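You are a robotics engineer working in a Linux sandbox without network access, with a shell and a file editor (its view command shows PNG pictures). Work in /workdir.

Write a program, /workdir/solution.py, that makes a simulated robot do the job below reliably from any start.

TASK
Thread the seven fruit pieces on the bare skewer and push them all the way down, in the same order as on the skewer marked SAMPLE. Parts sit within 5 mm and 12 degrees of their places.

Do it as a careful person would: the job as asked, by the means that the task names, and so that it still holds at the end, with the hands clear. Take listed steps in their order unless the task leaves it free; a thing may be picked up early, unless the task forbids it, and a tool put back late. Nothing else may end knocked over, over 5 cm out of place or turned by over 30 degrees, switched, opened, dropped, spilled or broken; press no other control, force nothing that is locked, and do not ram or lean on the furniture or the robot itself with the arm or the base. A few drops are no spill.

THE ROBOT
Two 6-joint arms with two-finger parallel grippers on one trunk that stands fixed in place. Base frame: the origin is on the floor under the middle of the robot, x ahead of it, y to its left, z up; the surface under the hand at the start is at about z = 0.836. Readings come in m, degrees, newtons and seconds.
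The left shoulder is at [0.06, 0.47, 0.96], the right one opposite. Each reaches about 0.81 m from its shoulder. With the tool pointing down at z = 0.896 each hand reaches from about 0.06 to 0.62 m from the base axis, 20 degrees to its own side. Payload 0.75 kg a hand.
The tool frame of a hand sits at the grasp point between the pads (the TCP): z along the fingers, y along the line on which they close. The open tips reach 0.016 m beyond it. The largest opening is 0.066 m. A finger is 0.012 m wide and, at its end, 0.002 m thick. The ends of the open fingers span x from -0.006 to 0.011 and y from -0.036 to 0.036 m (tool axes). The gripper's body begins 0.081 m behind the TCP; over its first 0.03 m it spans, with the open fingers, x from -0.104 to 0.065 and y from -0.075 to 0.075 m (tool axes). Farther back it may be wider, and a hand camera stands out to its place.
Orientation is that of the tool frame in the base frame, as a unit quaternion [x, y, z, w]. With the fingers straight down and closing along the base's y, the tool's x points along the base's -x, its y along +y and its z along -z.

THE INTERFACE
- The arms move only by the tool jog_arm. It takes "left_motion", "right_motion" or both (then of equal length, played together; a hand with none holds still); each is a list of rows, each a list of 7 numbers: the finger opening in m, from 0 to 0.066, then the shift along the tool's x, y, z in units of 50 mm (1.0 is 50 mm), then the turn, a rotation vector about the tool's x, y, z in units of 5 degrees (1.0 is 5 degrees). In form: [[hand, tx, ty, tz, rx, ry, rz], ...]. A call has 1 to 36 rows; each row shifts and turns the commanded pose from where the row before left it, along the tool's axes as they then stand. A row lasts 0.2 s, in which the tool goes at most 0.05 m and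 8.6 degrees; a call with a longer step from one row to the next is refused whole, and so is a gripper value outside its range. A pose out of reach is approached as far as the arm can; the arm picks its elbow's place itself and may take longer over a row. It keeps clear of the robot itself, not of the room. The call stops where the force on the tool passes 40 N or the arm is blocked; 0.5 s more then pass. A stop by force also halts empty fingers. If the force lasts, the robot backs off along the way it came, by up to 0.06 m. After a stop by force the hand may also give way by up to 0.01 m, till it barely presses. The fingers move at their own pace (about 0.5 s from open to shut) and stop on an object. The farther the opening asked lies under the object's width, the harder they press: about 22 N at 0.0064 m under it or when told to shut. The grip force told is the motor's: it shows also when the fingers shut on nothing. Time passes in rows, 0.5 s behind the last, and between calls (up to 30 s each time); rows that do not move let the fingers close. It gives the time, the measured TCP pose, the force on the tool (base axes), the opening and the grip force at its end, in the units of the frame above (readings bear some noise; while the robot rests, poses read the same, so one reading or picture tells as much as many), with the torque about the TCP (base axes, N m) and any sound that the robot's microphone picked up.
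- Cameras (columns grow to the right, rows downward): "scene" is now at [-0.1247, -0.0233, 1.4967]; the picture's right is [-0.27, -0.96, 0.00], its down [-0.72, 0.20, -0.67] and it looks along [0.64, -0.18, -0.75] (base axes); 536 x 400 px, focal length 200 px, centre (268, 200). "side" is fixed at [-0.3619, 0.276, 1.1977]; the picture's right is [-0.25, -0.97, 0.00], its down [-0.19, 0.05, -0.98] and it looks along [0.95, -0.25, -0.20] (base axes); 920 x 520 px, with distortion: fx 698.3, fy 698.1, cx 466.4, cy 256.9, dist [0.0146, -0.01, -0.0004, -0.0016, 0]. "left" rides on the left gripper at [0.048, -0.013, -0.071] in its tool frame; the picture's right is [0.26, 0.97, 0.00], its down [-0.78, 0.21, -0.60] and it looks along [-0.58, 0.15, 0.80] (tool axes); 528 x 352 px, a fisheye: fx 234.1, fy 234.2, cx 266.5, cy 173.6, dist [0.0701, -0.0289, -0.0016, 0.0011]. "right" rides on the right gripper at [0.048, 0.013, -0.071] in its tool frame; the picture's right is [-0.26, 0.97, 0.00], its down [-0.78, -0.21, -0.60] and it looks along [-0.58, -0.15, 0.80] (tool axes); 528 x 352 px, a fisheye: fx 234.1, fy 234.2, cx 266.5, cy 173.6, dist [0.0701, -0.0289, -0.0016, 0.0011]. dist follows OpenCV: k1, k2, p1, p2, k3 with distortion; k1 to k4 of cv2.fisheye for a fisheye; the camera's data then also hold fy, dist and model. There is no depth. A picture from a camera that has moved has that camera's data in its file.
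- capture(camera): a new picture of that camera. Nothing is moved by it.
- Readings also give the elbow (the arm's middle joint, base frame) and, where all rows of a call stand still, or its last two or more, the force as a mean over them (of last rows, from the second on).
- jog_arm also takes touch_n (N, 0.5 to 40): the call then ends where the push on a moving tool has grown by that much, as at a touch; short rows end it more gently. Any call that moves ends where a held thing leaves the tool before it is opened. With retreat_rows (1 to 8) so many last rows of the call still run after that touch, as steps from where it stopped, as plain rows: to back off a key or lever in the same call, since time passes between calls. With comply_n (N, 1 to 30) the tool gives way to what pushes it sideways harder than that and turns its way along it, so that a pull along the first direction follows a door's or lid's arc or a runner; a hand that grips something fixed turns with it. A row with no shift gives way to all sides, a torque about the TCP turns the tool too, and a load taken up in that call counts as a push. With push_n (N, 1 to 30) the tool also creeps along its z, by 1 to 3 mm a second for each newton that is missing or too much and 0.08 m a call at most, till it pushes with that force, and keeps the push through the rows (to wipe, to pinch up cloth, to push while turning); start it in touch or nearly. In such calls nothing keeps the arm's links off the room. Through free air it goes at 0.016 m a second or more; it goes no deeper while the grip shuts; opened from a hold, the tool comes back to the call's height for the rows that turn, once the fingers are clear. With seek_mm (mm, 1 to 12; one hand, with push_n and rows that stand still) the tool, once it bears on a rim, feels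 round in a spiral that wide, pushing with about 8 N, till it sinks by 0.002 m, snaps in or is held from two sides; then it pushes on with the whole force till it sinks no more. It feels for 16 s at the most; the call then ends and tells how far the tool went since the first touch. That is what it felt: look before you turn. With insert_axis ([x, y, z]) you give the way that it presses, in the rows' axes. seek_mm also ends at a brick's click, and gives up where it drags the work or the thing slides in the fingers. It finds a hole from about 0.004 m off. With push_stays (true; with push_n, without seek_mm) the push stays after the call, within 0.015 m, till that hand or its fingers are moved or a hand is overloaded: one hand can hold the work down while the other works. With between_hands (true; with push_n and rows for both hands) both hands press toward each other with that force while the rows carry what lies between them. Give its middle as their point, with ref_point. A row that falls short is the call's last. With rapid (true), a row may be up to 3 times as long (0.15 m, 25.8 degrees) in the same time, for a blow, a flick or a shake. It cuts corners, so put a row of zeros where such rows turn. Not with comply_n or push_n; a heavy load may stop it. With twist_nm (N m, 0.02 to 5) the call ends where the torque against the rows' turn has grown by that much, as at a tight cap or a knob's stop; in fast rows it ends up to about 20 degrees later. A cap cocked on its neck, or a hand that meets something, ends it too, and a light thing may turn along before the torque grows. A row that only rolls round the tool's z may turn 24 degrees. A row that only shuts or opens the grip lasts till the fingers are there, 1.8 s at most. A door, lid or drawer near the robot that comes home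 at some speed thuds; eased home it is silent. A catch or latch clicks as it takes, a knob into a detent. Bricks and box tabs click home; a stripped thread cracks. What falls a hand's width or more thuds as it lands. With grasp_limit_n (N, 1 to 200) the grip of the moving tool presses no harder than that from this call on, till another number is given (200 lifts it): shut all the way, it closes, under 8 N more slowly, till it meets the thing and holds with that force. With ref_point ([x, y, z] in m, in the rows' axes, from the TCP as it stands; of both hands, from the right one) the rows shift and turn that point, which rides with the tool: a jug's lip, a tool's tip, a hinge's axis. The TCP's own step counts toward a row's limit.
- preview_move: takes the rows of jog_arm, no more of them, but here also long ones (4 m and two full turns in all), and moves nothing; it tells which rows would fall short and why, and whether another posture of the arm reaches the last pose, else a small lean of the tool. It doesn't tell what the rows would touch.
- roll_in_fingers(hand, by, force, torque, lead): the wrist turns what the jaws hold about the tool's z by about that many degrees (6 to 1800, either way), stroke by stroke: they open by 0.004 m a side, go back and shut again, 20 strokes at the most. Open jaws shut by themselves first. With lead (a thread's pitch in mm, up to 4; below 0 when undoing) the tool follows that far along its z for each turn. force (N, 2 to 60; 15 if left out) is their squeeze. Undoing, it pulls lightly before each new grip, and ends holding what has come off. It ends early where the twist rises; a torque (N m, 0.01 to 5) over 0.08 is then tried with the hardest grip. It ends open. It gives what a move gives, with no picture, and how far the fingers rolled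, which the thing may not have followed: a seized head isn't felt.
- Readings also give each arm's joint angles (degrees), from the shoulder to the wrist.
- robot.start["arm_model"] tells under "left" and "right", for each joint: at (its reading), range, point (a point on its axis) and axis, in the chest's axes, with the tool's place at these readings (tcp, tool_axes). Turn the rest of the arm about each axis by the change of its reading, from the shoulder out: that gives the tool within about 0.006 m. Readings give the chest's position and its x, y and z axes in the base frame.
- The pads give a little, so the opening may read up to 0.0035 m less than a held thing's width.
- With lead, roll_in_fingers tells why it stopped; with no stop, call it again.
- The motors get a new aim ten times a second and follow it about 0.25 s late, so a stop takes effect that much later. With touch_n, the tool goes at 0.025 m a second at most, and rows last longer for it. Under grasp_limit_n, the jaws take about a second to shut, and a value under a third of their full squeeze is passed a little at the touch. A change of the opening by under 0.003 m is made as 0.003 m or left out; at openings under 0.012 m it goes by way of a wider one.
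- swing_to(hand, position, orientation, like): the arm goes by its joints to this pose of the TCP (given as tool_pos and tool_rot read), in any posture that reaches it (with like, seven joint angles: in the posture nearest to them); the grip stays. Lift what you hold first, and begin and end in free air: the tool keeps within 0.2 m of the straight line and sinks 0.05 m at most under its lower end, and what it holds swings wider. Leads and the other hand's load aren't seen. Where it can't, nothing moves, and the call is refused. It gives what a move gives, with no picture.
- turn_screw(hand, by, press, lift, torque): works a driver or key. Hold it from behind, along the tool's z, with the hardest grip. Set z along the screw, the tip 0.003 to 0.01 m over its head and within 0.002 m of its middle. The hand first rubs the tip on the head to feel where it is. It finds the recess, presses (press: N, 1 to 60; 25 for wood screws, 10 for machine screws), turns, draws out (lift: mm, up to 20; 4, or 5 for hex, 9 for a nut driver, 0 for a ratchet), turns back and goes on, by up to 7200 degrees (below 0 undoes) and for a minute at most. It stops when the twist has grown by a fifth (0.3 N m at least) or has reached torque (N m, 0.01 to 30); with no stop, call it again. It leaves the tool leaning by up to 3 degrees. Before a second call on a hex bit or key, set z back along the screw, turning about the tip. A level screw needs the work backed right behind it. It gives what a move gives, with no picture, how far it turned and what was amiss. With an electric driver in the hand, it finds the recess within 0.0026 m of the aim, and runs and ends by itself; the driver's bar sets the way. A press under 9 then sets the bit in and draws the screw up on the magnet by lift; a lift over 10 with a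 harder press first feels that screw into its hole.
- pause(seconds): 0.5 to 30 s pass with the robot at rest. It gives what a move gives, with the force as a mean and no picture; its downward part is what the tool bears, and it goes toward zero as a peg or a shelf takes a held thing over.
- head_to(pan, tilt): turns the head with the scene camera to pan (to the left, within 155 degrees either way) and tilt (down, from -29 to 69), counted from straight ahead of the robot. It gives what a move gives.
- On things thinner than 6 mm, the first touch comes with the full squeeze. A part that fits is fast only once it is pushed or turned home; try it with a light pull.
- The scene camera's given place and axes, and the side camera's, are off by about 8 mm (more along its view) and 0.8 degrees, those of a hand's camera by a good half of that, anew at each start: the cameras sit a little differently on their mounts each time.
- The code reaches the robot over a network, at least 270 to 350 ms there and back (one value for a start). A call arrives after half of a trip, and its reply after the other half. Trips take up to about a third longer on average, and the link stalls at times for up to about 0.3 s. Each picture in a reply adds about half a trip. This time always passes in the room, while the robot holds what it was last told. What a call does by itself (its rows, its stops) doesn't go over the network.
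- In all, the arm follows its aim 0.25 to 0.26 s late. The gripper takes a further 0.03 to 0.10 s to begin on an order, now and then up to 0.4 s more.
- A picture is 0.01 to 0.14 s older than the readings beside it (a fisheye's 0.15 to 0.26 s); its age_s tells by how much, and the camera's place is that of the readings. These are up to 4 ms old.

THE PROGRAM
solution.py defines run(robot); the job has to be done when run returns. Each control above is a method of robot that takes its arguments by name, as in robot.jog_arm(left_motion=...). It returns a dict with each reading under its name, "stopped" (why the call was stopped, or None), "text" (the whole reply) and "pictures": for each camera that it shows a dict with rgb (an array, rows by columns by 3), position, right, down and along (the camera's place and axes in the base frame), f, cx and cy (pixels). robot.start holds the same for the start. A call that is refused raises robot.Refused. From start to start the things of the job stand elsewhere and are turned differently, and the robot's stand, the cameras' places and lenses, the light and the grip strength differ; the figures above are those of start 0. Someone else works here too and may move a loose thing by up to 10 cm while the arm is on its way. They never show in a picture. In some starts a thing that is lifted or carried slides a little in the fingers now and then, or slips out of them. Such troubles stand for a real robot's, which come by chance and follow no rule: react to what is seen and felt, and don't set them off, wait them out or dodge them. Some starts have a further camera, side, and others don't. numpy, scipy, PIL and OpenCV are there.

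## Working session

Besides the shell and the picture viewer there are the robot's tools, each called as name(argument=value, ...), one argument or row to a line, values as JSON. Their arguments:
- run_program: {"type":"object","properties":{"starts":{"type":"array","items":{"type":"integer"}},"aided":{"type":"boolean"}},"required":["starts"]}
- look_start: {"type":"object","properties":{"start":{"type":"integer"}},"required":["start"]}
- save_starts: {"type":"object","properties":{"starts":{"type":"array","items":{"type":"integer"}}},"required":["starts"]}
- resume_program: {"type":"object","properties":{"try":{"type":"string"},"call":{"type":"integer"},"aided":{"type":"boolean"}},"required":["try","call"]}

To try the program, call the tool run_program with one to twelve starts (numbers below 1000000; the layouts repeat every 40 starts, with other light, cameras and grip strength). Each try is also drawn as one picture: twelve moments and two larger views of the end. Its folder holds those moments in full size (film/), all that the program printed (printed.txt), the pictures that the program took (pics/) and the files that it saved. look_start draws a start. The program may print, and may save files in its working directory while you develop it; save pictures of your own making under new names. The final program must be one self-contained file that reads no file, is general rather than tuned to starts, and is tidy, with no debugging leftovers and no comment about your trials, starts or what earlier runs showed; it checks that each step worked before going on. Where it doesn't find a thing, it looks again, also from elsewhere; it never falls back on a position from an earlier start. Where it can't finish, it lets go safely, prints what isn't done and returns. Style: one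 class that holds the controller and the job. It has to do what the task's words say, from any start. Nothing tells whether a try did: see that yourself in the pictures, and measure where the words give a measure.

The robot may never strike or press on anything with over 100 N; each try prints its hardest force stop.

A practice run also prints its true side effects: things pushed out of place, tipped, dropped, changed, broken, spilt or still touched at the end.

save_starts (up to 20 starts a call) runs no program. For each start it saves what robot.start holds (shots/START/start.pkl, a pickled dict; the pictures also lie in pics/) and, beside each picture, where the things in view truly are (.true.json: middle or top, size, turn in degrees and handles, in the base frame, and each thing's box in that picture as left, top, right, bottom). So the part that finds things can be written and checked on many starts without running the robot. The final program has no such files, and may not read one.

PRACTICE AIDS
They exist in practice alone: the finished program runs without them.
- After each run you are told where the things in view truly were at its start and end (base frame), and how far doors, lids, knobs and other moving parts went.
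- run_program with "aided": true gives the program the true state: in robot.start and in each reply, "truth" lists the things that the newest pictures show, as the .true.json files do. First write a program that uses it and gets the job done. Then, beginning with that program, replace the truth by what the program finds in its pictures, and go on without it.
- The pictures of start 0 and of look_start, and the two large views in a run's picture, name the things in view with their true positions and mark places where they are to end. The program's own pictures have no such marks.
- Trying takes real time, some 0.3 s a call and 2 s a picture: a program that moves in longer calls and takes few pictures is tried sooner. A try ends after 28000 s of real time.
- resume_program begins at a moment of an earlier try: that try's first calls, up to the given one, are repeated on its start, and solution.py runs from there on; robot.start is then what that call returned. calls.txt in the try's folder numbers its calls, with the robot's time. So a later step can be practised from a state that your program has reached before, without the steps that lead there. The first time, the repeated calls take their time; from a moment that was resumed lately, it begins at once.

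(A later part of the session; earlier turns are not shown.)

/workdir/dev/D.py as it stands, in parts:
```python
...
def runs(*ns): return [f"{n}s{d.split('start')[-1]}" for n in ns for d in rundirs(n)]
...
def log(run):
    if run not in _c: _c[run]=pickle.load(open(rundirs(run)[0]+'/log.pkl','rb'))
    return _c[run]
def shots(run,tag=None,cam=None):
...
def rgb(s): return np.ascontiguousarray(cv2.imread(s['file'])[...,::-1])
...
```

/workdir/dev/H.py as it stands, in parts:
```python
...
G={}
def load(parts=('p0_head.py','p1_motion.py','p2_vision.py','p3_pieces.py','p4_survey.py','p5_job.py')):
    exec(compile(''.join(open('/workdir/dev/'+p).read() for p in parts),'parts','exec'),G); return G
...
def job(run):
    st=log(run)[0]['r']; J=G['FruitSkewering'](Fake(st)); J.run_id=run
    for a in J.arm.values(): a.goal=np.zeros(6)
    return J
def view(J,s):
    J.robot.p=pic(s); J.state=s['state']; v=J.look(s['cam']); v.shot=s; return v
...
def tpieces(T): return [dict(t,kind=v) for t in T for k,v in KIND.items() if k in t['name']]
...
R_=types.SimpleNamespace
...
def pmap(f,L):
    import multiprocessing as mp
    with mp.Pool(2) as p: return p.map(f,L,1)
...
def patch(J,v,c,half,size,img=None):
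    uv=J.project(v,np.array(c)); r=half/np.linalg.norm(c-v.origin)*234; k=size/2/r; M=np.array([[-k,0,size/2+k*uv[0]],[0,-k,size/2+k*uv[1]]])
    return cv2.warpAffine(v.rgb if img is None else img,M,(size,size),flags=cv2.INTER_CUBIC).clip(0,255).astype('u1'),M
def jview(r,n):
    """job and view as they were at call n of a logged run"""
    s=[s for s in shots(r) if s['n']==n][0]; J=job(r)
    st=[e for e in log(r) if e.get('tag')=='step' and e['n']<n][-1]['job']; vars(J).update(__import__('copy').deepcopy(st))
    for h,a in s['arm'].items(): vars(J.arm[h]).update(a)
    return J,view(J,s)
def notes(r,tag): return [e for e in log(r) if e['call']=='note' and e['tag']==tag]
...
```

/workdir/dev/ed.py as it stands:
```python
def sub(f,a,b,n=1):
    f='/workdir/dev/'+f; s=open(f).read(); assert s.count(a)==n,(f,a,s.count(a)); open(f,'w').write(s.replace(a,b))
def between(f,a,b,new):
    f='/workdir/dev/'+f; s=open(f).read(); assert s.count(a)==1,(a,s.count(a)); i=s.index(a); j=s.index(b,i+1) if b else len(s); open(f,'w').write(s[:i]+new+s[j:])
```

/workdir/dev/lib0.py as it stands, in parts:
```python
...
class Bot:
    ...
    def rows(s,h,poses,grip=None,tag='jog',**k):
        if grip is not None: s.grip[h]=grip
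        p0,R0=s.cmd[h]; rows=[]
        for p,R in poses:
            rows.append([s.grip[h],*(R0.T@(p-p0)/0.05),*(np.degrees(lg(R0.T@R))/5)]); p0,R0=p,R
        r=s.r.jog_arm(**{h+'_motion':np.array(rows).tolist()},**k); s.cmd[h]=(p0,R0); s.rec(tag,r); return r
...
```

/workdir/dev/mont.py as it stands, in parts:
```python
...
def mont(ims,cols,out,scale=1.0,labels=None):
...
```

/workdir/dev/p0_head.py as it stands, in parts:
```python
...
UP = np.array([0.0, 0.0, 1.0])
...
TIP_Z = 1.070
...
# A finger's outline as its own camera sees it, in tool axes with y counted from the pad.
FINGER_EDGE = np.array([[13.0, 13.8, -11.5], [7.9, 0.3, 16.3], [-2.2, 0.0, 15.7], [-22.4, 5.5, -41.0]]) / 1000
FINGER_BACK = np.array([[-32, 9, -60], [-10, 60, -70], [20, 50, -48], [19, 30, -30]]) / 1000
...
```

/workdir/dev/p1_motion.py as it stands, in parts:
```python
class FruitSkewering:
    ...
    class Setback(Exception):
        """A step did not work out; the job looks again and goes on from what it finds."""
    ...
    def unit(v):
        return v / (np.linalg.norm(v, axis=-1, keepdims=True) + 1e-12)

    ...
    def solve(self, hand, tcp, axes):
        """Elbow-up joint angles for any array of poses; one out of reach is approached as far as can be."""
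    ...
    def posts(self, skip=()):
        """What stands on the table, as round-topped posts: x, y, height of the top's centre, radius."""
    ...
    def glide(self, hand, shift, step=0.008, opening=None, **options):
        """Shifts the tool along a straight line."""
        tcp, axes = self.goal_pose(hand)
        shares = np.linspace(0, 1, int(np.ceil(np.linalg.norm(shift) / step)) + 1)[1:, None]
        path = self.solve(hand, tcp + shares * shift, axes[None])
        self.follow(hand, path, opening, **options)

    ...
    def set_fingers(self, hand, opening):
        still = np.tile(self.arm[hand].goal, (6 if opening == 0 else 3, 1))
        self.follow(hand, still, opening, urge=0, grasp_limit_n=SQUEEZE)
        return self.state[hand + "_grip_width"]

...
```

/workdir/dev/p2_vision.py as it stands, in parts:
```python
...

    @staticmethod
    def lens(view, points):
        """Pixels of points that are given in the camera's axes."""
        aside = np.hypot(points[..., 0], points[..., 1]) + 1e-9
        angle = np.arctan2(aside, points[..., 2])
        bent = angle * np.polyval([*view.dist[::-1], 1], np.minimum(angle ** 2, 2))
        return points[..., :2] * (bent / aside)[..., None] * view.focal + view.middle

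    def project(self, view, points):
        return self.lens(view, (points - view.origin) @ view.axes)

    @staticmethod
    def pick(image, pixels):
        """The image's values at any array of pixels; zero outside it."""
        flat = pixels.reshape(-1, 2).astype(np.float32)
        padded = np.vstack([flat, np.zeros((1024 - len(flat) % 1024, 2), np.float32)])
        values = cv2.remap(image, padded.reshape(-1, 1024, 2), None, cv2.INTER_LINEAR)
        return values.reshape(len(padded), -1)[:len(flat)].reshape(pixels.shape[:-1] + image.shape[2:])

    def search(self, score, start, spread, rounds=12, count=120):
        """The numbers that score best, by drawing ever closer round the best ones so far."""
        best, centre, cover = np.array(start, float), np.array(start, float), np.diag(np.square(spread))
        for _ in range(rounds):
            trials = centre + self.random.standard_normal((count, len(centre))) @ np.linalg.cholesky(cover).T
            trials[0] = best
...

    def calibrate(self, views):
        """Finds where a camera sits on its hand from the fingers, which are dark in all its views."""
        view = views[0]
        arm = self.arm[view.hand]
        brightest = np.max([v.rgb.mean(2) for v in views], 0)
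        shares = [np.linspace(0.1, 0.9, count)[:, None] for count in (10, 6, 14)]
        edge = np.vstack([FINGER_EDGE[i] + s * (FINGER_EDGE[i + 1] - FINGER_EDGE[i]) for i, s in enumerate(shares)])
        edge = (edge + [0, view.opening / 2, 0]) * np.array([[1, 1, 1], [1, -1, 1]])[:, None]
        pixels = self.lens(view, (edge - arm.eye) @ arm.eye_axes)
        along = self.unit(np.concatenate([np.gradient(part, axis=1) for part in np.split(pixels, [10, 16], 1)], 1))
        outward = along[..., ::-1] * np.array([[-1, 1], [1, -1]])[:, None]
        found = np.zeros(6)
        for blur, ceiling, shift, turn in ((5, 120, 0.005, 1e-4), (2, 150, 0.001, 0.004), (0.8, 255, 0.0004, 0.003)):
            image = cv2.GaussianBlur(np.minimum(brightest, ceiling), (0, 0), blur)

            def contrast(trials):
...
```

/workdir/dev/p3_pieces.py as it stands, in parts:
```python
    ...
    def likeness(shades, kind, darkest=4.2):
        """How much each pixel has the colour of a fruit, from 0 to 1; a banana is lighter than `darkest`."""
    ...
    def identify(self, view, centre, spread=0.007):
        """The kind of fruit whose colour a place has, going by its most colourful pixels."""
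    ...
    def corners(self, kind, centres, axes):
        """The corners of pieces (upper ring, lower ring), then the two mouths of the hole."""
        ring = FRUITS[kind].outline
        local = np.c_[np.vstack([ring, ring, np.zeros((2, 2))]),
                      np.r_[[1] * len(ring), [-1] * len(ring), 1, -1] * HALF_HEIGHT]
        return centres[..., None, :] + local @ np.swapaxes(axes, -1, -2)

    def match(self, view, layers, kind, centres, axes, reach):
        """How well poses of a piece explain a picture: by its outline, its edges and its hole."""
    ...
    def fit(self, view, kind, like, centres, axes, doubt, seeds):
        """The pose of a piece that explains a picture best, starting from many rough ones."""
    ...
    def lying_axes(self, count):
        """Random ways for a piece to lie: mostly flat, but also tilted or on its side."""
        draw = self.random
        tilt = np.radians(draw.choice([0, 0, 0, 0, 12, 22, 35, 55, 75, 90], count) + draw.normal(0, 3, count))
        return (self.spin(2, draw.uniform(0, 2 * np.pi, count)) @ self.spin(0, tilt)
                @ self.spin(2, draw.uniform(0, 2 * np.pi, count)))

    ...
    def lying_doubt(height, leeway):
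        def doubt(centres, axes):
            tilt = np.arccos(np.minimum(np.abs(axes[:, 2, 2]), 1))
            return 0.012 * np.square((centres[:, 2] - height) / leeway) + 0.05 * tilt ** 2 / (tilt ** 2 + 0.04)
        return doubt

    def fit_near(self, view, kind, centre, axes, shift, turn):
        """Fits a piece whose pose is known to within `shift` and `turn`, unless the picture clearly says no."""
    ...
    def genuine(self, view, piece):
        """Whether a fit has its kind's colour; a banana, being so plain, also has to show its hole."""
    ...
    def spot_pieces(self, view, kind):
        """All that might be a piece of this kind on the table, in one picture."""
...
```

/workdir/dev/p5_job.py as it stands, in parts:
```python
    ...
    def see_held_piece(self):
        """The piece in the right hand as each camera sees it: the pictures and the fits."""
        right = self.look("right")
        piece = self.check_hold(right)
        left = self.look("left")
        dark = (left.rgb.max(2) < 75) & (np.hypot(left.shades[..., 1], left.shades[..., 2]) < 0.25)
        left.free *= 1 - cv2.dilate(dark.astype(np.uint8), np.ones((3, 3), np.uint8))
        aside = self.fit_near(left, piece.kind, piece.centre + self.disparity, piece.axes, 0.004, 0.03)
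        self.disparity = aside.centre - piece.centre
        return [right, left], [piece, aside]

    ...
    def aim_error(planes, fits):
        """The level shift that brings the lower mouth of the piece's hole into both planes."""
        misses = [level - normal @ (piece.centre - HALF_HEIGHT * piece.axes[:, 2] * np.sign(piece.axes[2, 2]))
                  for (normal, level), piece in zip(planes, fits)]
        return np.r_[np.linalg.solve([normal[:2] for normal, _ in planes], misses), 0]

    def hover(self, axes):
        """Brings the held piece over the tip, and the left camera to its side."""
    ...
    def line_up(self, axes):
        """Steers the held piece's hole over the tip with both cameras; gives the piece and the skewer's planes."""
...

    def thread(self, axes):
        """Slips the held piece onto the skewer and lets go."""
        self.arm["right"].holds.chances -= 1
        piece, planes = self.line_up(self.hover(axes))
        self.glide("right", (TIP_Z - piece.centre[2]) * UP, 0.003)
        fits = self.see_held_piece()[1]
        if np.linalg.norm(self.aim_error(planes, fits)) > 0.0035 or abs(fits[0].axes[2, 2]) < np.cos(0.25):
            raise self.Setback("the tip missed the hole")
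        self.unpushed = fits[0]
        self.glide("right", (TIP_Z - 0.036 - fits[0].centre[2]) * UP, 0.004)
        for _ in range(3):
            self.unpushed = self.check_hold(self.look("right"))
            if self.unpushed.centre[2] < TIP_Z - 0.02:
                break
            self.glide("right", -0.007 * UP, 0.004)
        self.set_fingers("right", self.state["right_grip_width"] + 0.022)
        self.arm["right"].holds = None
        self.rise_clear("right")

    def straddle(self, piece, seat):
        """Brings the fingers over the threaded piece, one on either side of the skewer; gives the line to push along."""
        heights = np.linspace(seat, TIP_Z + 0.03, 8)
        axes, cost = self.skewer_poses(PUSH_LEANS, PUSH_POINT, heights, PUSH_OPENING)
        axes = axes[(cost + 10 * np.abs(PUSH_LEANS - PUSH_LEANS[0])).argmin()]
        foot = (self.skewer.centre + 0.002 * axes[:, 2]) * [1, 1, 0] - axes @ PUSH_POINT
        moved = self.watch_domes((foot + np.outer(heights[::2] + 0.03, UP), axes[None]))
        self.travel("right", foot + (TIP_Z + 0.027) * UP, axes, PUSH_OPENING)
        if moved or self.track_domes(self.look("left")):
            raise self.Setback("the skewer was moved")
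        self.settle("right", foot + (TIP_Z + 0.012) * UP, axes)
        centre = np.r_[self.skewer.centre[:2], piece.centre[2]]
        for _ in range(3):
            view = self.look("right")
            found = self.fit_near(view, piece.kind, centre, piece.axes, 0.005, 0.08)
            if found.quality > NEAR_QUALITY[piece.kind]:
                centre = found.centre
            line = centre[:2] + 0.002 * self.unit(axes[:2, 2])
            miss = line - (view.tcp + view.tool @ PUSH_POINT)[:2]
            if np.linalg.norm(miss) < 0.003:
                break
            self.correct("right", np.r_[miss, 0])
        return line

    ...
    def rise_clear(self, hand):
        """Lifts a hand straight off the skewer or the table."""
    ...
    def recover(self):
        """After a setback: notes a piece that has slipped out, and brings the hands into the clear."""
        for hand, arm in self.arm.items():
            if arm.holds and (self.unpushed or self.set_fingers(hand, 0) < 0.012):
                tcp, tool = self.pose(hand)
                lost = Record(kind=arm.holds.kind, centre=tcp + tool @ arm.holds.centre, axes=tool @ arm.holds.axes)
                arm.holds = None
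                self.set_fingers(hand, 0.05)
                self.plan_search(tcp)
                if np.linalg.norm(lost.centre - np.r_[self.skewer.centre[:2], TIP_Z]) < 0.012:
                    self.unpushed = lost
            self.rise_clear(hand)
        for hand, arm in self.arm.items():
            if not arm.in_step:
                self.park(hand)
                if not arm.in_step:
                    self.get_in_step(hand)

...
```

View /workdir/v.png

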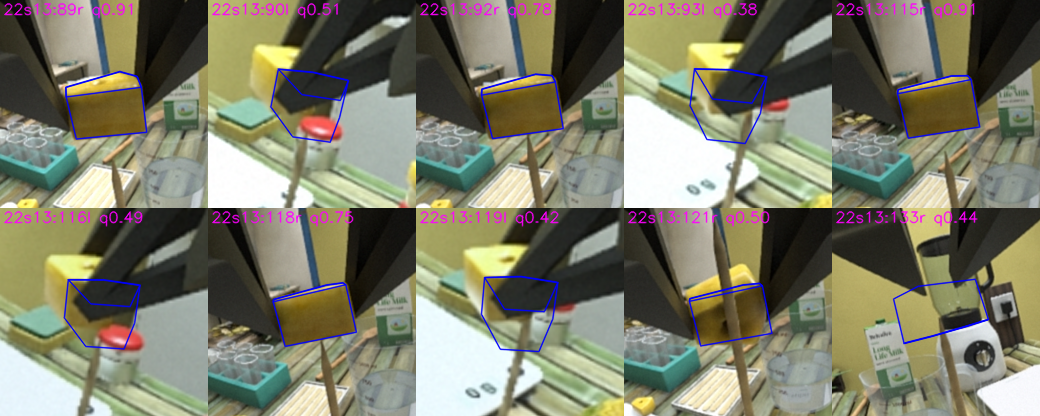

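```bash
cd /workdir/dev; cat > t_q.py <<'E'
from H import *
import collections
for r in runs(21)+runs(22):
    L=log(r); T=None; rows=[]; prev=None
    for k,e in enumerate(L):
        if e.get('r',{}).get('truth'): T=e['r']['truth']
        if e.get('tag')=='fit':
            if e['who']=='see_held_piece' and e['hand']=='left':
                d=e['fit'].centre-prev['fit'].centre; f=e['fit']; by=e['by']
            prev=e if e['hand']=='right' else prev
        if e.get('tag')=='aim' and by=='line_up':
            sk=[t for t in T if 'bare' in t['name']]; P=[t for t in tpieces(T) if t['centre'][2]>1.06]
            if sk and P: rows.append((f.quality,*(d*1000),*((e['shift'][:2]-(np.array(sk[0]['centre'])-P[0]['centre'])[:2])*1000),f.kind[0]))
    if not rows: continue
    A=np.array([x[:-1] for x in rows]); er=np.hypot(A[:,4],A[:,5])
    print(r,len(A),'q min/med',A[:,0].min().round(2),np.median(A[:,0]).round(2),'disp',np.median(A[:,1:4],0).round(0),'sd',A[:,1:4].std(0).round(1),'err med/max',np.median(er).round(1),er.max().round(1),[f'{x[-1]}{x[0]:.2f}/{e:.0f}' for x,e in zip(rows,er) if e>3 or x[0]<.62][:8])
E
python3 t_q.py
```

```text
21s18 7 q min/med 0.6 0.75 disp [-7. -2.  1.] sd [2.2 1.9 1.1] err med/max 1.6 2.7 ['b0.60/1']
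21s19 19 q min/med 0.53 0.72 disp [ 0. -6.  0.] sd [1.6 2.1 1.3] err med/max 1.1 2.7 ['b0.55/1', 'b0.53/1', 'b0.62/1', 'p0.54/2', 'p0.53/1']
21s20 12 q min/med 0.62 0.78 disp [-3. -5.  1.] sd [0.9 3.3 0.8] err med/max 1.3 3.0 ['p0.79/3']
21s25 16 q min/med 0.71 0.81 disp [-1. -5.  0.] sd [2.5 1.7 0.9] err med/max 1.4 2.1 []
21s32 19 q min/med 0.54 0.67 disp [-1. -7. -2.] sd [2.1 2.1 1.4] err med/max 0.9 3.0 ['p0.59/3', 'p0.61/3', 'b0.59/1', 'b0.59/1', 'b0.59/0', 'b0.54/1', 'b0.61/1']
21s38 16 q min/med 0.63 0.67 disp [-1. -2.  0.] sd [1.6 2.1 1.1] err med/max 1.2 2.3 []
21s5 8 q min/med 0.72 0.83 disp [-1. -0.  1.] sd [1.6 2.7 1.3] err med/max 0.5 2.2 []
21s7 14 q min/med 0.57 0.64 disp [-1. -1.  0.] sd [1.9 2.7 1.2] err med/max 0.9 1.9 ['p0.58/1', 'p0.61/1', 'p0.59/1', 'p0.57/1', 'p0.58/2']
22s1 15 q min/med 0.56 0.78 disp [  1. -10.  -3.] sd [3.3 3.9 1.9] err med/max 1.1 2.3 ['b0.56/1']
22s11 4 q min/med 0.59 0.71 disp [2. 0. 1.] sd [0.5 1.3 1.3] err med/max 0.7 0.9 ['p0.59/1', 'p0.59/0']
22s13 22 q min/med 0.49 0.57 disp [  1. -15.  -8.] sd [6.3 6.4 4.8] err med/max 1.9 11.1 ['p0.54/0', 'p0.49/4', 'p0.52/6', 'p0.57/11', 'p0.51/11', 'p0.50/4', 'p0.55/11', 'p0.56/9']
22s18 15 q min/med 0.53 0.7 disp [-2. -4.  1.] sd [1.5 2.2 0.9] err med/max 0.9 1.7 ['p0.53/2', 'p0.60/1']
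22s2 13 q min/med 0.68 0.74 disp [-0. -0.  0.] sd [1.1 1.2 0.9] err med/max 1.0 1.8 []
22s20 15 q min/med 0.64 0.86 disp [-3. -7.  2.] sd [1.4 2.8 1.3] err med/max 1.4 3.7 ['p0.65/3', 'p0.69/4', 'p0.72/4', 'p0.74/3']
22s29 17 q min/med 0.62 0.78 disp [ 1. -5. -1.] sd [1.9 3.8 1.9] err med/max 0.8 2.0 ['p0.62/1']
22s3 14 q min/med 0.49 0.58 disp [-3. -4.  2.] sd [1.3 1.4 0.9] err med/max 1.0 2.1 ['p0.49/1', 'p0.55/1', 'p0.55/1', 'b0.61/2', 'b0.61/2', 'p0.60/1', 'p0.54/2', 'p0.57/1']
22s35 15 q min/med 0.65 0.77 disp [-1. -6. -1.] sd [0.8 2.1 0.8] err med/max 0.7 2.0 []
22s38 16 q min/med 0.52 0.72 disp [-1. -1. -1.] sd [1.9 2.5 3.3] err med/max 1.2 2.7 ['b0.56/3', 'b0.53/3', 'b0.52/2']
22s5 11 q min/med 0.64 0.8 disp [ 1. -3. -1.] sd [2.4 1.9 1.6] err med/max 1.4 2.4 []
22s9 10 q min/med 0.51 0.77 disp [-2. -4. -0.] sd [1.4 1.5 0.4] err med/max 1.2 2.3 ['b0.51/1']
```

```bash
cd /workdir/dev; cat > t_r.py <<'E'
from H import *
def cases(r):
    L=log(r); T=None; out=[]; prev=None; sh=[]
    for e in L:
        if e.get('r',{}).get('truth'): T=e['r']['truth']
        if e.get('tag')=='fit':
            if e['who']=='see_held_piece' and e['hand']=='left': cur=dict(r=r,n=e['shot'],right=prev,left=e['fit'],by=e['by']); sh=[]
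            prev=e if e['hand']=='right' else prev
        if e.get('tag')=='shaft': sh.append(e)
        if e.get('tag')=='aim' and cur['by']=='line_up':
            sk=[t for t in T if 'bare' in t['name']]; P=[t for t in tpieces(T) if t['centre'][2]>1.06]
            if sk and P: cur['true']=(np.array(sk[0]['centre'])-P[0]['centre'])[:2]; cur['normals']=[s['normal'] for s in sh]; cur['shift']=e['shift']; out.append(cur)
    return out
def wide(J,v,p):
    def doubt(c,t):
        ang=np.maximum(3-np.einsum("pij,ij->p",t,p.axes),0)
        return 0.012*(np.square((c-p.centre)/.012).sum(1)+ang/.03**2)
    ch=J.random.normal(0,1,(6000,6))
    return J.fit(v,p.kind,J.likeness(v.shades,p.kind,3.2),p.centre+.009*ch[:,:3],Rot.from_rotvec(.03*ch[:,3:]).as_matrix()@p.axes,doubt,5)
def one(c):
    J,v=jview(c['r'],c['n']); p=c['right']['fit']
    dark=(v.rgb.max(2)<75)&(np.hypot(v.shades[...,1],v.shades[...,2])<.25); v.free*=1-cv2.dilate(dark.astype(np.uint8),np.ones((3,3),np.uint8))
    f=wide(J,v,p); n=c['normals']
    ds=np.linalg.solve([x[:2] for x in n],[0,-n[1]@(f.centre-c['left'].centre)])
    ray=J.unit(f.centre-v.origin); d=f.centre-c['left'].centre
    return dict(c,wide=f,e0=np.linalg.norm(c['shift'][:2]-c['true'])*1e3,e1=np.linalg.norm(c['shift'][:2]+ds-c['true'])*1e3,d=np.linalg.norm(np.cross(d,ray))*1e3)
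if __name__=='__main__':
    C=[c for r in runs(21)+runs(22) for c in cases(r)]
    O=pmap(one,C); pickle.dump(O,open('wide.pkl','wb'))
    for o in O:
        if o['d']>2.5 or o['r']=='22s13': print(o['r'],o['n'],o['left'].kind[:4],f"q{o['left'].quality:.2f} e{o['e0']:.1f} | q{o['wide'].quality:.2f} e{o['e1']:.1f} d{o['d']:.1f}")
    print(len(O),np.median([o['e0'] for o in O]),np.median([o['e1'] for o in O]))
E
time python3 t_r.py
```

```text
21s7 174 bana q0.62 e1.5 | q0.53 e14.4 d15.5
22s1 192 bana q0.56 e0.7 | q0.42 e2.4 d17.1
22s1 420 pine q0.72 e1.6 | q0.63 e1.5 d2.8
22s11 62 pine q0.59 e0.5 | q0.54 e2.9 d2.9
22s13 78 pine q0.54 e0.4 | q0.57 e0.7 d5.0
22s13 81 pine q0.49 e3.8 | q0.49 e1.8 d14.8
22s13 84 pine q0.52 e6.4 | q0.48 e1.2 d16.5
22s13 87 pine q0.57 e11.1 | q0.49 e0.7 d19.8
22s13 90 pine q0.51 e10.5 | q0.49 e1.9 d19.4
22s13 107 pine q0.50 e3.6 | q0.64 e0.5 d9.1
22s13 110 pine q0.55 e10.7 | q0.58 e0.3 d13.6
22s13 113 pine q0.56 e9.1 | q0.55 e0.9 d13.0
22s13 116 pine q0.49 e9.1 | q0.55 e0.2 d12.2
22s13 184 pine q0.54 e1.2 | q0.61 e0.8 d10.2
22s13 187 pine q0.59 e0.7 | q0.64 e1.0 d7.8
22s13 246 wate q0.68 e1.1 | q0.76 e0.6 d3.0
22s13 249 wate q0.74 e1.5 | q0.74 e0.7 d3.0
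22s13 252 wate q0.71 e1.2 | q0.78 e0.2 d3.2
22s13 300 bana q0.57 e3.5 | q0.55 e2.5 d1.4
22s13 303 bana q0.60 e2.5 | q0.56 e1.8 d1.4
22s13 352 pine q0.56 e2.2 | q0.49 e1.9 d1.5
22s13 355 pine q0.59 e1.7 | q0.49 e1.5 d1.5
22s13 399 hone q0.83 e1.2 | q0.83 e0.9 d0.5
22s13 402 hone q0.89 e0.5 | q0.86 e0.5 d0.1
22s13 444 wate q0.90 e0.9 | q0.87 e0.8 d0.3
22s13 447 wate q0.94 e1.4 | q0.89 e1.1 d0.3
22s3 74 pine q0.49 e1.2 | q0.49 e2.1 d2.6
22s3 77 pine q0.55 e0.8 | q0.45 e1.0 d8.1
22s3 80 pine q0.55 e0.6 | q0.47 e1.7 d7.6
22s3 210 bana q0.61 e1.7 | q0.47 e1.6 d8.5
22s3 425 pine q0.57 e0.9 | q0.48 e0.8 d7.3
22s3 428 pine q0.52 e0.7 | q0.47 e1.5 d7.1
22s3 431 pine q0.53 e0.7 | q0.46 e1.1 d7.3
22s38 156 bana q0.56 e2.7 | q0.72 e1.7 d7.4
22s38 159 bana q0.53 e2.5 | q0.72 e1.8 d9.2
22s38 162 bana q0.52 e2.4 | q0.76 e1.8 d8.8
278 1.1064054512936865 1.1339688301420647
real	0m29.229s
user	0m51.173s
sys	0m2.264s
```

```bash
cd /workdir/dev; cat > t_s.py <<'E'
from H import *
O=pickle.load(open('wide.pkl','rb'))
sel=[('21s7',174),('22s1',192),('22s13',87),('22s13',184),('22s3',77),('22s3',210),('22s38',159),('22s13',399)]
ims=[];lab=[]
for r,n in sel:
    o=[o for o in O if o['r']==r and o['n']==n][0]; J,v=jview(r,n); p=o['right']; f=o['left'] if o['e0']<o['e1'] else o['wide']
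    im,M=patch(J,v,f.centre,.05,260); d=f.centre-p['fit'].centre
    def poly(P,col):
        q=((J.project(v,P)@M[:,:2].T+M[:,2])*16).round().astype(np.int32); cv2.polylines(im,[cv2.convexHull(q)],True,col,1,cv2.LINE_AA,4)
    poly(J.corners(f.kind,f.centre,f.axes),(0,0,255))
    w=v.shot['state']['right_grip_width']
    for side in (1,-1):
        poly(p['tcp']+d+((G['FINGER_EDGE']+[0,w/2,0])*[1,side,1])@p['tool'].T,(255,0,0))
    ims.append(im); lab.append(f'{r}:{n}')
mont(ims,4,'/workdir/v.png',1,lab)
E
python3 t_s.py
```

```text
(no output)
```

View /workdir/v.png

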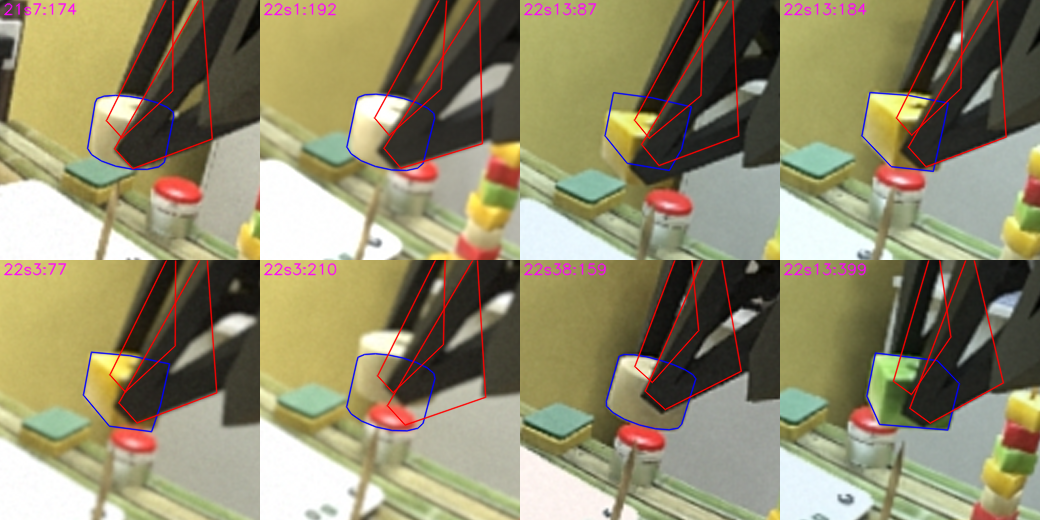

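```bash
cd /workdir/dev; python3 - <<'E'
from ed import *
sub('p2_vision.py','''    def calibrate(self, views):''','''    @staticmethod
    def finger_outline(counts):
        """Points along the three edges of a finger's end, with so many on each."""
        return [start + np.linspace(0.1, 0.9, count)[:, None] * (end - start)
                for start, end, count in zip(FINGER_EDGE, FINGER_EDGE[1:], counts)]

    def find_fingers(self, view, other):
        """How far from its reckoned place a picture shows the nearer finger of the hand that took `other`."""
        dark = (view.rgb.max(2) < 75) & (np.hypot(view.shades[..., 1], view.shades[..., 2]) < 0.25)
        view.free *= 1 - cv2.dilate(dark.astype(np.uint8), np.ones((3, 3), np.uint8))
        dark = cv2.GaussianBlur(dark.astype(np.float32), (0, 0), 1)
        lower, end, upper = self.finger_outline((10, 8, 24))
        edges = lower, end, upper[:8]
        outward = np.vstack([self.unit(np.cross(edge[-1] - edge[0], [0, 1, 0])) + 0 * edge for edge in edges])
        side = np.sign((view.origin - other.tcp) @ other.tool[:, 1])
        rims = np.vstack(edges) + [0, other.opening / 2, 0] + np.multiply.outer([0.0025, -0.0025], outward)
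        rims = other.tcp + rims * [1, side, 1] @ other.tool.T
        plane = np.linalg.svd([other.tcp - view.origin])[2][1:]
        shifts = np.mgrid[-0.03:0.03:0.0005, -0.03:0.03:0.0005].reshape(2, -1).T @ plane
        inside, outside = self.pick(dark, self.project(view, rims[:, None] + shifts[:, None]))
        scores = (inside * (1 - outside)).mean(1) - 0.1 * np.square(shifts / 0.025).sum(1)
        return shifts[scores.argmax()], scores.max()

    def calibrate(self, views):''')
sub('p2_vision.py','''        shares = [np.linspace(0.1, 0.9, count)[:, None] for count in (10, 6, 14)]
        edge = np.vstack([FINGER_EDGE[i] + s * (FINGER_EDGE[i + 1] - FINGER_EDGE[i]) for i, s in enumerate(shares)])
''','''        edge = np.vstack(self.finger_outline((10, 6, 14)))
''')
E
cat > t_t.py <<'E'
from H import *
O=pickle.load(open('wide.pkl','rb'))
def one(c):
    J,v=jview(c['r'],c['n']); p=c['right']['fit']
    other=R_(tcp=c['right']['tcp'],tool=c['right']['tool'],opening=v.shot['state']['right_grip_width'])
    s,q=J.find_fingers(v,other)
    f=J.fit_near(v,p.kind,p.centre+s,p.axes,.002,.03); n=c['normals']
    def err(ce):
        ds=np.linalg.solve([x[:2] for x in n],[0,-n[1]@(ce-c['left'].centre)]); return (c['shift'][:2]+ds-c['true'])*1e3
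    ray=J.unit(f.centre-v.origin); a=J.unit(np.cross(ray,[0,0,1])); b=np.cross(a,ray)
    return dict(c,q=q,f=f,s=s,e2=np.linalg.norm(err(p.centre+s)),e3=np.linalg.norm(err(f.centre)),dd=np.array([a,b])@(f.centre-p.centre-s)*1e3,v2=err(p.centre+s)@a[:2],v3=err(f.centre)@a[:2],v0=err(c['left'].centre)@a[:2])
if __name__=='__main__':
    O=pmap(one,O); pickle.dump(O,open('fing.pkl','wb'))
    for o in O:
        if max(o['e2'],o['e3'])>3.5 or o['q']<.5: print(o['r'],o['n'],o['left'].kind[:4],f"e{o['e0']:.1f} | fq{o['q']:.2f} e{o['e2']:.1f} | q{o['f'].quality:.2f} e{o['e3']:.1f}",o['dd'].round(1))
    for k in ('e0','e2','e3','q','v0','v2','v3'): print(k,np.percentile([o[k] for o in O],[0,5,50,95,100]))
    print(np.percentile([o['dd'] for o in O],[0,5,50,95,100],axis=0).T)
E
time python3 t_t.py | tail -40
```

```text
21s18 66 pine e2.7 | fq0.97 e4.9 | q0.63 e2.7 [4.4 1.4]
21s18 69 pine e1.9 | fq0.97 e5.1 | q0.67 e1.8 [4.6 1.1]
21s18 72 pine e2.4 | fq0.97 e4.4 | q0.65 e2.3 [4.8 1.6]
21s32 130 pine e2.7 | fq0.89 e3.6 | q0.56 e2.7 [ 1.5 -1.5]
21s32 133 pine e2.6 | fq0.92 e3.8 | q0.58 e2.6 [ 2.8 -1.6]
21s32 136 pine e3.0 | fq0.92 e3.8 | q0.55 e2.9 [ 3.6 -1.2]
21s32 246 bana e0.7 | fq0.90 e4.2 | q0.55 e1.2 [ 3.2 -0.1]
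21s32 249 bana e1.2 | fq0.90 e5.1 | q0.54 e1.3 [ 3.8 -0.1]
21s32 252 bana e0.2 | fq0.91 e4.4 | q0.54 e0.7 [3.6 0.2]
21s32 255 bana e1.3 | fq0.89 e4.0 | q0.52 e1.6 [2.4 0.8]
21s32 258 bana e0.8 | fq0.90 e4.1 | q0.59 e1.3 [2.8 1.3]
21s38 106 wate e1.3 | fq0.98 e4.1 | q0.94 e1.3 [-3.3 -0.2]
21s38 218 pine e2.3 | fq0.97 e3.6 | q0.63 e2.4 [1.6 1. ]
22s13 300 bana e3.5 | fq0.98 e4.2 | q0.55 e2.1 [2.2 0.1]
22s18 191 bana e1.5 | fq0.97 e3.5 | q0.60 e1.4 [2.3 0.8]
22s18 194 bana e1.2 | fq0.97 e4.1 | q0.57 e1.2 [3.3 1.3]
22s18 446 pine e1.0 | fq0.94 e3.6 | q0.68 e1.1 [2.9 0.4]
22s18 452 pine e0.8 | fq0.94 e3.8 | q0.64 e0.8 [3.7 0.9]
22s20 174 bana e2.0 | fq0.97 e3.6 | q0.61 e1.8 [1.8 0.6]
22s20 361 pine e3.7 | fq0.96 e4.0 | q0.66 e3.7 [ 1.  -0.4]
22s20 364 pine e3.7 | fq0.97 e4.0 | q0.68 e3.6 [ 1.1 -0.6]
22s20 367 pine e3.0 | fq0.96 e3.5 | q0.68 e3.0 [ 1.  -0.5]
22s3 213 bana e1.6 | fq0.96 e4.0 | q0.58 e1.6 [2.5 0.6]
22s5 103 wate e1.5 | fq0.97 e3.9 | q0.87 e1.2 [-4.2 -1.9]
22s5 195 pine e1.1 | fq0.93 e3.6 | q0.62 e0.7 [-4.3 -0.5]
e0 [ 0.036  0.223  1.106  2.971 11.063]
e2 [0.012 0.358 1.668 3.922 5.122]
e3 [0.056 0.231 1.024 2.38  3.688]
q [0.697 0.865 0.952 0.981 0.988]
v0 [-11.048  -1.359   0.364   1.739   3.464]
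v2 [-3.959 -1.745  0.985  3.416  5.099]
v3 [-2.008 -0.801  0.396  1.544  2.218]
[[-4.283 -1.979  0.626  2.781  4.77 ]
 [-1.945 -1.451 -0.186  1.17   1.973]]
real	0m32.334s
user	1m0.513s
sys	0m3.055s
```

```bash
cd /workdir/dev; grep -n "def find_fingers\|def finger_outline\|finger_outline((" p2_vision.py; grep -n "disparity" p*.py m3.py; cat ed.py; cat m3.py
```

```text
80:    def finger_outline(counts):
85:    def find_fingers(self, view, other):
90:        lower, end, upper = self.finger_outline((10, 8, 24))
107:        edge = np.vstack(self.finger_outline((10, 6, 14)))
p1_motion.py:20:        self.disparity = np.zeros(3)
p5_job.py:211:        aside = self.fit_near(left, piece.kind, piece.centre + self.disparity, piece.axes, 0.004, 0.03)
p5_job.py:212:        self.disparity = aside.centre - piece.centre
def sub(f,a,b,n=1):
    f='/workdir/dev/'+f; s=open(f).read(); assert s.count(a)==n,(f,a,s.count(a)); open(f,'w').write(s.replace(a,b))
def between(f,a,b,new):
    f='/workdir/dev/'+f; s=open(f).read(); assert s.count(a)==1,(a,s.count(a)); i=s.index(a); j=s.index(b,i+1) if b else len(s); open(f,'w').write(s[:i]+new+s[j:])
import os,sys; os.environ['OMP_NUM_THREADS']=os.environ['OPENBLAS_NUM_THREADS']='1'
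from mock import *
import time,io,contextlib,traceback
from H import tpieces,pmap
R=types.SimpleNamespace; UP=np.array([0,0,1.]); PARTS=['p0_head.py','p1_motion.py','p2_vision.py','p3_pieces.py','p4_survey.py','p5_job.py']
SH=np.array(eval(os.environ.get('SH','[0,0,0]')))
def one(n):
    G={}; exec(compile(''.join(open('/workdir/dev/'+p).read() for p in PARTS),'parts','exec'),G); C=G['FruitSkewering']; G['MOST_STEPS']=50; M=Mock(n%40); M.G=G; rng=np.random.default_rng(n)
    g=lambda k:np.array([t for t in M.start['truth'] if k in t['name']][0]['centre'])
    W=[R(kind=t['kind'],centre=np.array(t['centre']),quality=1.,axes=C.spin(2,rng.uniform(0,7)*(t['tilt']>0))@C.spin(0,np.radians(t['tilt']))@C.spin(2,np.radians(t['yaw'])*(t['tilt']<55))) for t in tpieces(M.start['truth'])]
    held={}; on=[]; ev=[]; K=g('bare')+SH; jog=M.jog_arm; gaps=[]
    def jog_arm(**k):
        h='left' if 'left_motion' in k else 'right'; w=k[h+'_motion'][-1][0]; jog(**k); J=M.job; p,A=J.goal_pose(h)
        if w==0 and h not in held:
            c=min(W,key=lambda c:np.linalg.norm(c.centre-p-A@G['HOLD_POINT'])); y=A[:,1]@c.axes
            N=np.vstack([np.eye(3),-np.eye(3)]+([J.unit(y*[1,1,0])] if c.kind=='banana' else [])); nn=N[(N@y).argmax()]; c.axes=Rot.align_vectors([A[:,1]],[c.axes@nn])[0].as_matrix()@c.axes
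            held[h]=(c,(c.centre-p)@A,A.T@c.axes); ev.append(f"{h[0].upper()}{c.kind[0]}{np.degrees(np.arccos(-A[2,2])):.0f}")
        if h in held:
            c,a,b=held[h]; c.centre,c.axes=p+A@a,A@b; M.st[h+'_grip_width']=np.ptp(J.corners(c.kind,c.centre,c.axes)@A[:,1])
            if w>0:
                del held[h]; M.st[h+'_grip_width']=w
                if c.centre[2]>1: on.append(c); ev.append(f"T{np.degrees(np.arccos(-A[2,2])):.0f}/{np.degrees(np.arctan2(-A[0,1],A[1,1])):.0f};")
                else:
                    t=np.degrees(np.arccos(min(abs(c.axes[2,2]),1))); ev.append(f'd{t:.0f}' if t>2 else 'd')
                    if t<50: c.axes=Rot.align_vectors([UP],[c.axes[:,2]*np.sign(c.axes[2,2])])[0].as_matrix()@c.axes
        if w==G['PUSH_OPENING']:
            z=(p+A@G['PUSH_POINT'])[2]; s=.905+.019*len(on)
            if z<s: M.sync(h,J.solve(h,p+(s-z)*UP,A),G); on[-1].centre=np.r_[K[:2],s-.0095]
        return M.st
    M.jog_arm=jog_arm
    class S(C):
        def look(s,h):
            M.pics+=1; p,A=s.pose(h); return R(hand=h,tcp=p,tool=A,origin=p+A@s.arm[h].eye,reading=s.joints(h))
        def calibrate(s,V): return V
        def develop(s,v): return v
        def align_arms(s): pass
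        def genuine(s,v,p): return True
        def check_stack(s): s.park('left'); s.glance('right', s.skewer.centre + 0.09 * UP, 0.0, 0.85, 0.19, 0.3)
        def spot_domes(s,v): return [R(kind='dome',centre=np.r_[(g(k)+SH*(k=='bare'))[:2],.87],quality=1) for k in('bare','sample')]
        def spot_board(s,V): return R(centre=g('board')+.004*UP,axes=np.eye(3),quality=1)
        def spot_pieces(s,v,k): return [c for c in W if c.kind==k and c.centre[2]<.88]
        def read_order(s,V): s.order='pineapple watermelon banana pineapple honeydew watermelon pineapple'.split(); s.skewer.filled_to=.905
        def fit_lying(s,v,k,c,*a): b=min(W,key=lambda w:np.linalg.norm(w.centre-c)); return R(**vars(b))
        fit_near=fit_lying
        def see_held_piece(s): V=[s.look('right'),s.look('left')]; p=s.check_hold(V[0]); gaps.append((np.linalg.norm(V[1].origin-p.centre),abs(np.cross(*[s.unit((v.origin-K)*[1,1,0]) for v in V])[2]))); return V,[p,p]
        def sight_shaft(s,V,F): N=[s.unit(np.cross(UP,K-v.origin)) for v in V]; return [(x,x@K) for x in N]
    J=S(M); M.job=J; t0=time.time(); out=io.StringIO()
    with contextlib.redirect_stdout(out):
        try: J.work()
        except Exception: traceback.print_exc(file=out)
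    L=out.getvalue().splitlines(); gaps=np.array(gaps+[(0,1)])
    return f"{n} {time.time()-t0:.0f}s c{M.calls} p{M.pics} d{gaps[:,0].max():.2f} s{gaps[:,1].min():.2f} "+(' '.join(ev[:40]) if V_ else f"relays {sum(e[0]=='d' for e in ev)}")+' '+' | '.join(f'{L.count(l)}x {l}' for l in dict.fromkeys(L) if not l.startswith('All seven'))[:900]
V_=len(sys.argv)>2
if __name__=="__main__":
    for l in pmap(one,eval(sys.argv[1])): print(l)
```

```bash
cd /workdir/dev; python3 - <<'E'
from ed import *
sub('p1_motion.py','        self.disparity = np.zeros(3)\n','')
sub('p2_vision.py','''        """How far from its reckoned place a picture shows the nearer finger of the hand that took `other`."""''','''        """How far off its reckoned place the hand that took `other` shows in a picture; masks its fingers."""''')
sub('p2_vision.py','''        return shifts[scores.argmax()], scores.max()
''','''        if scores.max() < 0.5:
            raise self.Setback(f"the {view.hand} camera does not see the other hand's fingers")
        return shifts[scores.argmax()]
''')
between('p5_job.py','        dark = (left.rgb.max(2) < 75)','        return [right, left], [piece, aside]','''        aside = self.fit_near(left, piece.kind, piece.centre + self.find_fingers(left, right), piece.axes, 0.002, 0.03)
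''')
between('p5_job.py','    def thread(self, axes):','    def straddle(','''    def slide_on(self, depth, planes, tolerance):
        """Lowers the held piece and checks that it has stayed in the skewer's line; gives the piece."""
        self.glide("right", -depth * UP, 0.0035)
        fits = self.see_held_piece()[1]
        if np.linalg.norm(self.aim_error(planes, fits)) > tolerance or abs(fits[0].axes[2, 2]) < np.cos(0.25):
            raise self.Setback("the tip missed the hole")
        return fits[0]

    def thread(self, axes):
        """Slips the held piece onto the skewer and lets go."""
        self.arm["right"].holds.chances -= 1
        piece, planes = self.line_up(self.hover(axes))
        piece = self.slide_on(piece.centre[2] - TIP_Z, planes, 0.0035)
        piece = self.slide_on(piece.centre[2] - TIP_Z + 0.036, planes, 0.008)
        for _ in range(2):
            if piece.centre[2] > TIP_Z - 0.02:
                piece = self.slide_on(0.007, planes, 0.008)
        self.unpushed, self.arm["right"].holds = piece, None
        self.set_fingers("right", self.state["right_grip_width"] + 0.022)
        self.rise_clear("right")

''')
sub('p5_job.py','if arm.holds and (self.unpushed or self.set_fingers(hand, 0) < 0.012):','if arm.holds and self.set_fingers(hand, 0) < 0.012:')
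sub('p5_job.py','''                if np.linalg.norm(lost.centre - np.r_[self.skewer.centre[:2], TIP_Z]) < 0.012:
''','''                if np.linalg.norm((lost.centre - self.skewer.centre)[:2]) < 0.012:
                    lost.centre[2] = min(lost.centre[2], TIP_Z - 0.01)
''')
E
cat > t_u.py <<'E'
from H import *
def todo(r):
    L=log(r); T=None; out=[]
    st=notes(r,'step')
    end=[s['n'] for s in st if s['job']['order']][0]
    return [(r,s['n'],end) for s in shots(r) if s['n']<=end]
def one(a):
    r,n,end=a; J=job(r); vars(J).update(__import__('copy').deepcopy([s for s in notes(r,'step') if s['job']['order']][0]['job']))
    s=[s for s in shots(r) if s['n']==n][0]; v=view(J,s); kind='banana'; self=J; view_=v
    B=[t for t in tpieces([e['r']['truth'] for e in log(r) if e['n']<=n and e.get('r',{}).get('truth') and any('banana' in t['name'] for t in e['r']['truth'])][-1]) if t['kind']=='banana'][0]
    Z=G['LYING_Z']
    grid=np.mgrid[0.22:J.far_x+0.03:0.0015,-0.55:0.5:0.0015,Z:1].reshape(3,-1).T
    grid=grid[np.linalg.norm(grid-v.origin,axis=1)<1.9*(v.origin[2]-Z)+0.03]
    grid=grid[J.pick(cv2.erode(v.free,np.ones((9,9))),J.project(v,grid))>0.9]
    seen=len(grid) and np.linalg.norm(grid-B['centre'],axis=1).min()<.008
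    like=J.likeness(v.shades,kind); lb=cv2.GaussianBlur(like,(0,0),1.5)
    out=[]
    if len(grid):
        ring=np.c_[G['ROUND'],np.zeros(16)][::2]
        core=J.pick(lb,J.project(v,grid[:,None]+.5*ring)).mean(1); around=J.pick(lb,J.project(v,grid[:,None]+2*ring)).mean(1)
        grid=grid[core-around>.15]
    for post in J.posts(skip=J.pieces):
        away=grid-v.origin
        along=np.clip(away[:,:2]@(post[:2]-v.origin[:2])/np.square(away[:,:2]).sum(1),0,1)
        away=v.origin+along[:,None]*away-post[:3]
        grid=grid[np.hypot(np.hypot(away[:,0],away[:,1]),np.maximum(away[:,2],0))>post[3]*(post[3]>0.01)]
    if len(grid):
        centres=grid[J.random.integers(len(grid),size=min(5*len(grid),24000))]; axes,doubt=J.lying_axes(len(centres)),J.lying_doubt(Z,.006)
        layers=J.layers(v,like,.8)
        scores=np.concatenate([J.match(v,layers,kind,centres[i:i+4000],axes[i:i+4000],1.5) for i in range(0,len(centres),4000)])-doubt(centres,axes)
        while len(out)<5 and scores.max()>.1:
            seed=centres[scores.argmax()]; apart=np.linalg.norm(centres-seed,axis=1)
            if J.identify(v,seed)==kind:
                near=np.argsort(np.where(apart<.01,-scores,9))[:min(60,(apart<.01).sum())]
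                f=J.fit(v,kind,like,centres[near],axes[near],doubt,2)
                if J.identify(v,f.centre)==kind: out.append(dict(f=f,hole=bool(J.genuine(v,f)),d=np.linalg.norm(f.centre-B['centre']),rank=len(out),dist=np.linalg.norm(f.centre-v.origin)))
            scores[apart<.024]=-9
    return dict(r=r,n=n,seen=bool(seen),out=out,old=[(f.quality,np.linalg.norm(f.centre-B['centre']),f.centre) for f in J.spot_pieces(v,kind)])
if __name__=='__main__':
    O=pmap(one,[a for r in runs(21)+runs(22) for a in todo(r)]); pickle.dump(O,open('ban.pkl','wb'))
E
time python3 t_u.py; cat > t_v.py <<'E'
from H import *
O=pickle.load(open('ban.pkl','rb'))
for r in dict.fromkeys(o['r'] for o in O):
    V=[o for o in O if o['r']==r]; t=[x for o in V for x in o['out'] if x['d']<.014]; f=sorted([x for o in V for x in o['out'] if x['d']>=.014],key=lambda x:-x['f'].quality)
    s=lambda L:' '.join(f"{x['f'].quality*100:.0f}"+'h'*x['hole'] for x in L)
    print(r,'seen',sum(o['seen'] for o in V),'old',sum(x[1]<.014 for o in V for x in o['old']),'T',s(sorted(t,key=lambda x:-x['f'].quality)),'| F',len(f),s(f[:6]))
E
python3 t_v.py
```

```text
21s18 seen 4 old 4 T 98h 92h 89h | F 82 81 76 72 72 72 68
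21s19 seen 8 old 8 T 69h | F 84 65 64 61 61 61 60
21s20 seen 5 old 5 T  | F 85 90h 88h 81h 76h 75 74h
21s25 seen 10 old 13 T 96h 90h 84h 83h 82h 80h 77h 66h | F 87 74 72 70 70 68 68
21s32 seen 27 old 23 T  | F 210 80h 74 69 69 69 69
21s38 seen 7 old 7 T  | F 85 79h 72 71 69 67 66
21s5 seen 12 old 14 T 108h 102h 96h 93h 83h 82h 74h 69h | F 77 77 75 73 73 70 70
21s7 seen 7 old 7 T  | F 85 72 71 71h 70 66 64
22s1 seen 8 old 4 T  | F 90 80h 69 66 63 62 62
22s11 seen 3 old 0 T  | F 90 83 66 66 65 64 64
22s13 seen 11 old 7 T  | F 90 82 78h 75h 74h 72 72
22s18 seen 4 old 2 T 101h 91h 87h | F 87 78 76 70 70 69 69
22s2 seen 10 old 9 T 80h 73h 64h 63h | F 86 70 69 69 67 66 66
22s20 seen 5 old 5 T  | F 90 87h 82h 81h 76 74h 74
22s29 seen 7 old 7 T 84h 80h 75h | F 92 90 83 80 72 70 70
22s3 seen 7 old 3 T 85h | F 89 73 72 71 63 62 62
22s35 seen 10 old 9 T 87h 87h 86h 65h | F 86 90h 89 79 74 73 72
22s38 seen 8 old 6 T  | F 90 81h 71 69 67 67 67
22s5 seen 13 old 17 T 108h 102h 98h 92h 83h 79h 71h 68h | F 82 75 74 73 73 72 72
22s9 seen 7 old 5 T  | F 90 86h 76h 71 70 69 67
real	3m42.847s
user	6m57.255s
sys	0m18.451s
```

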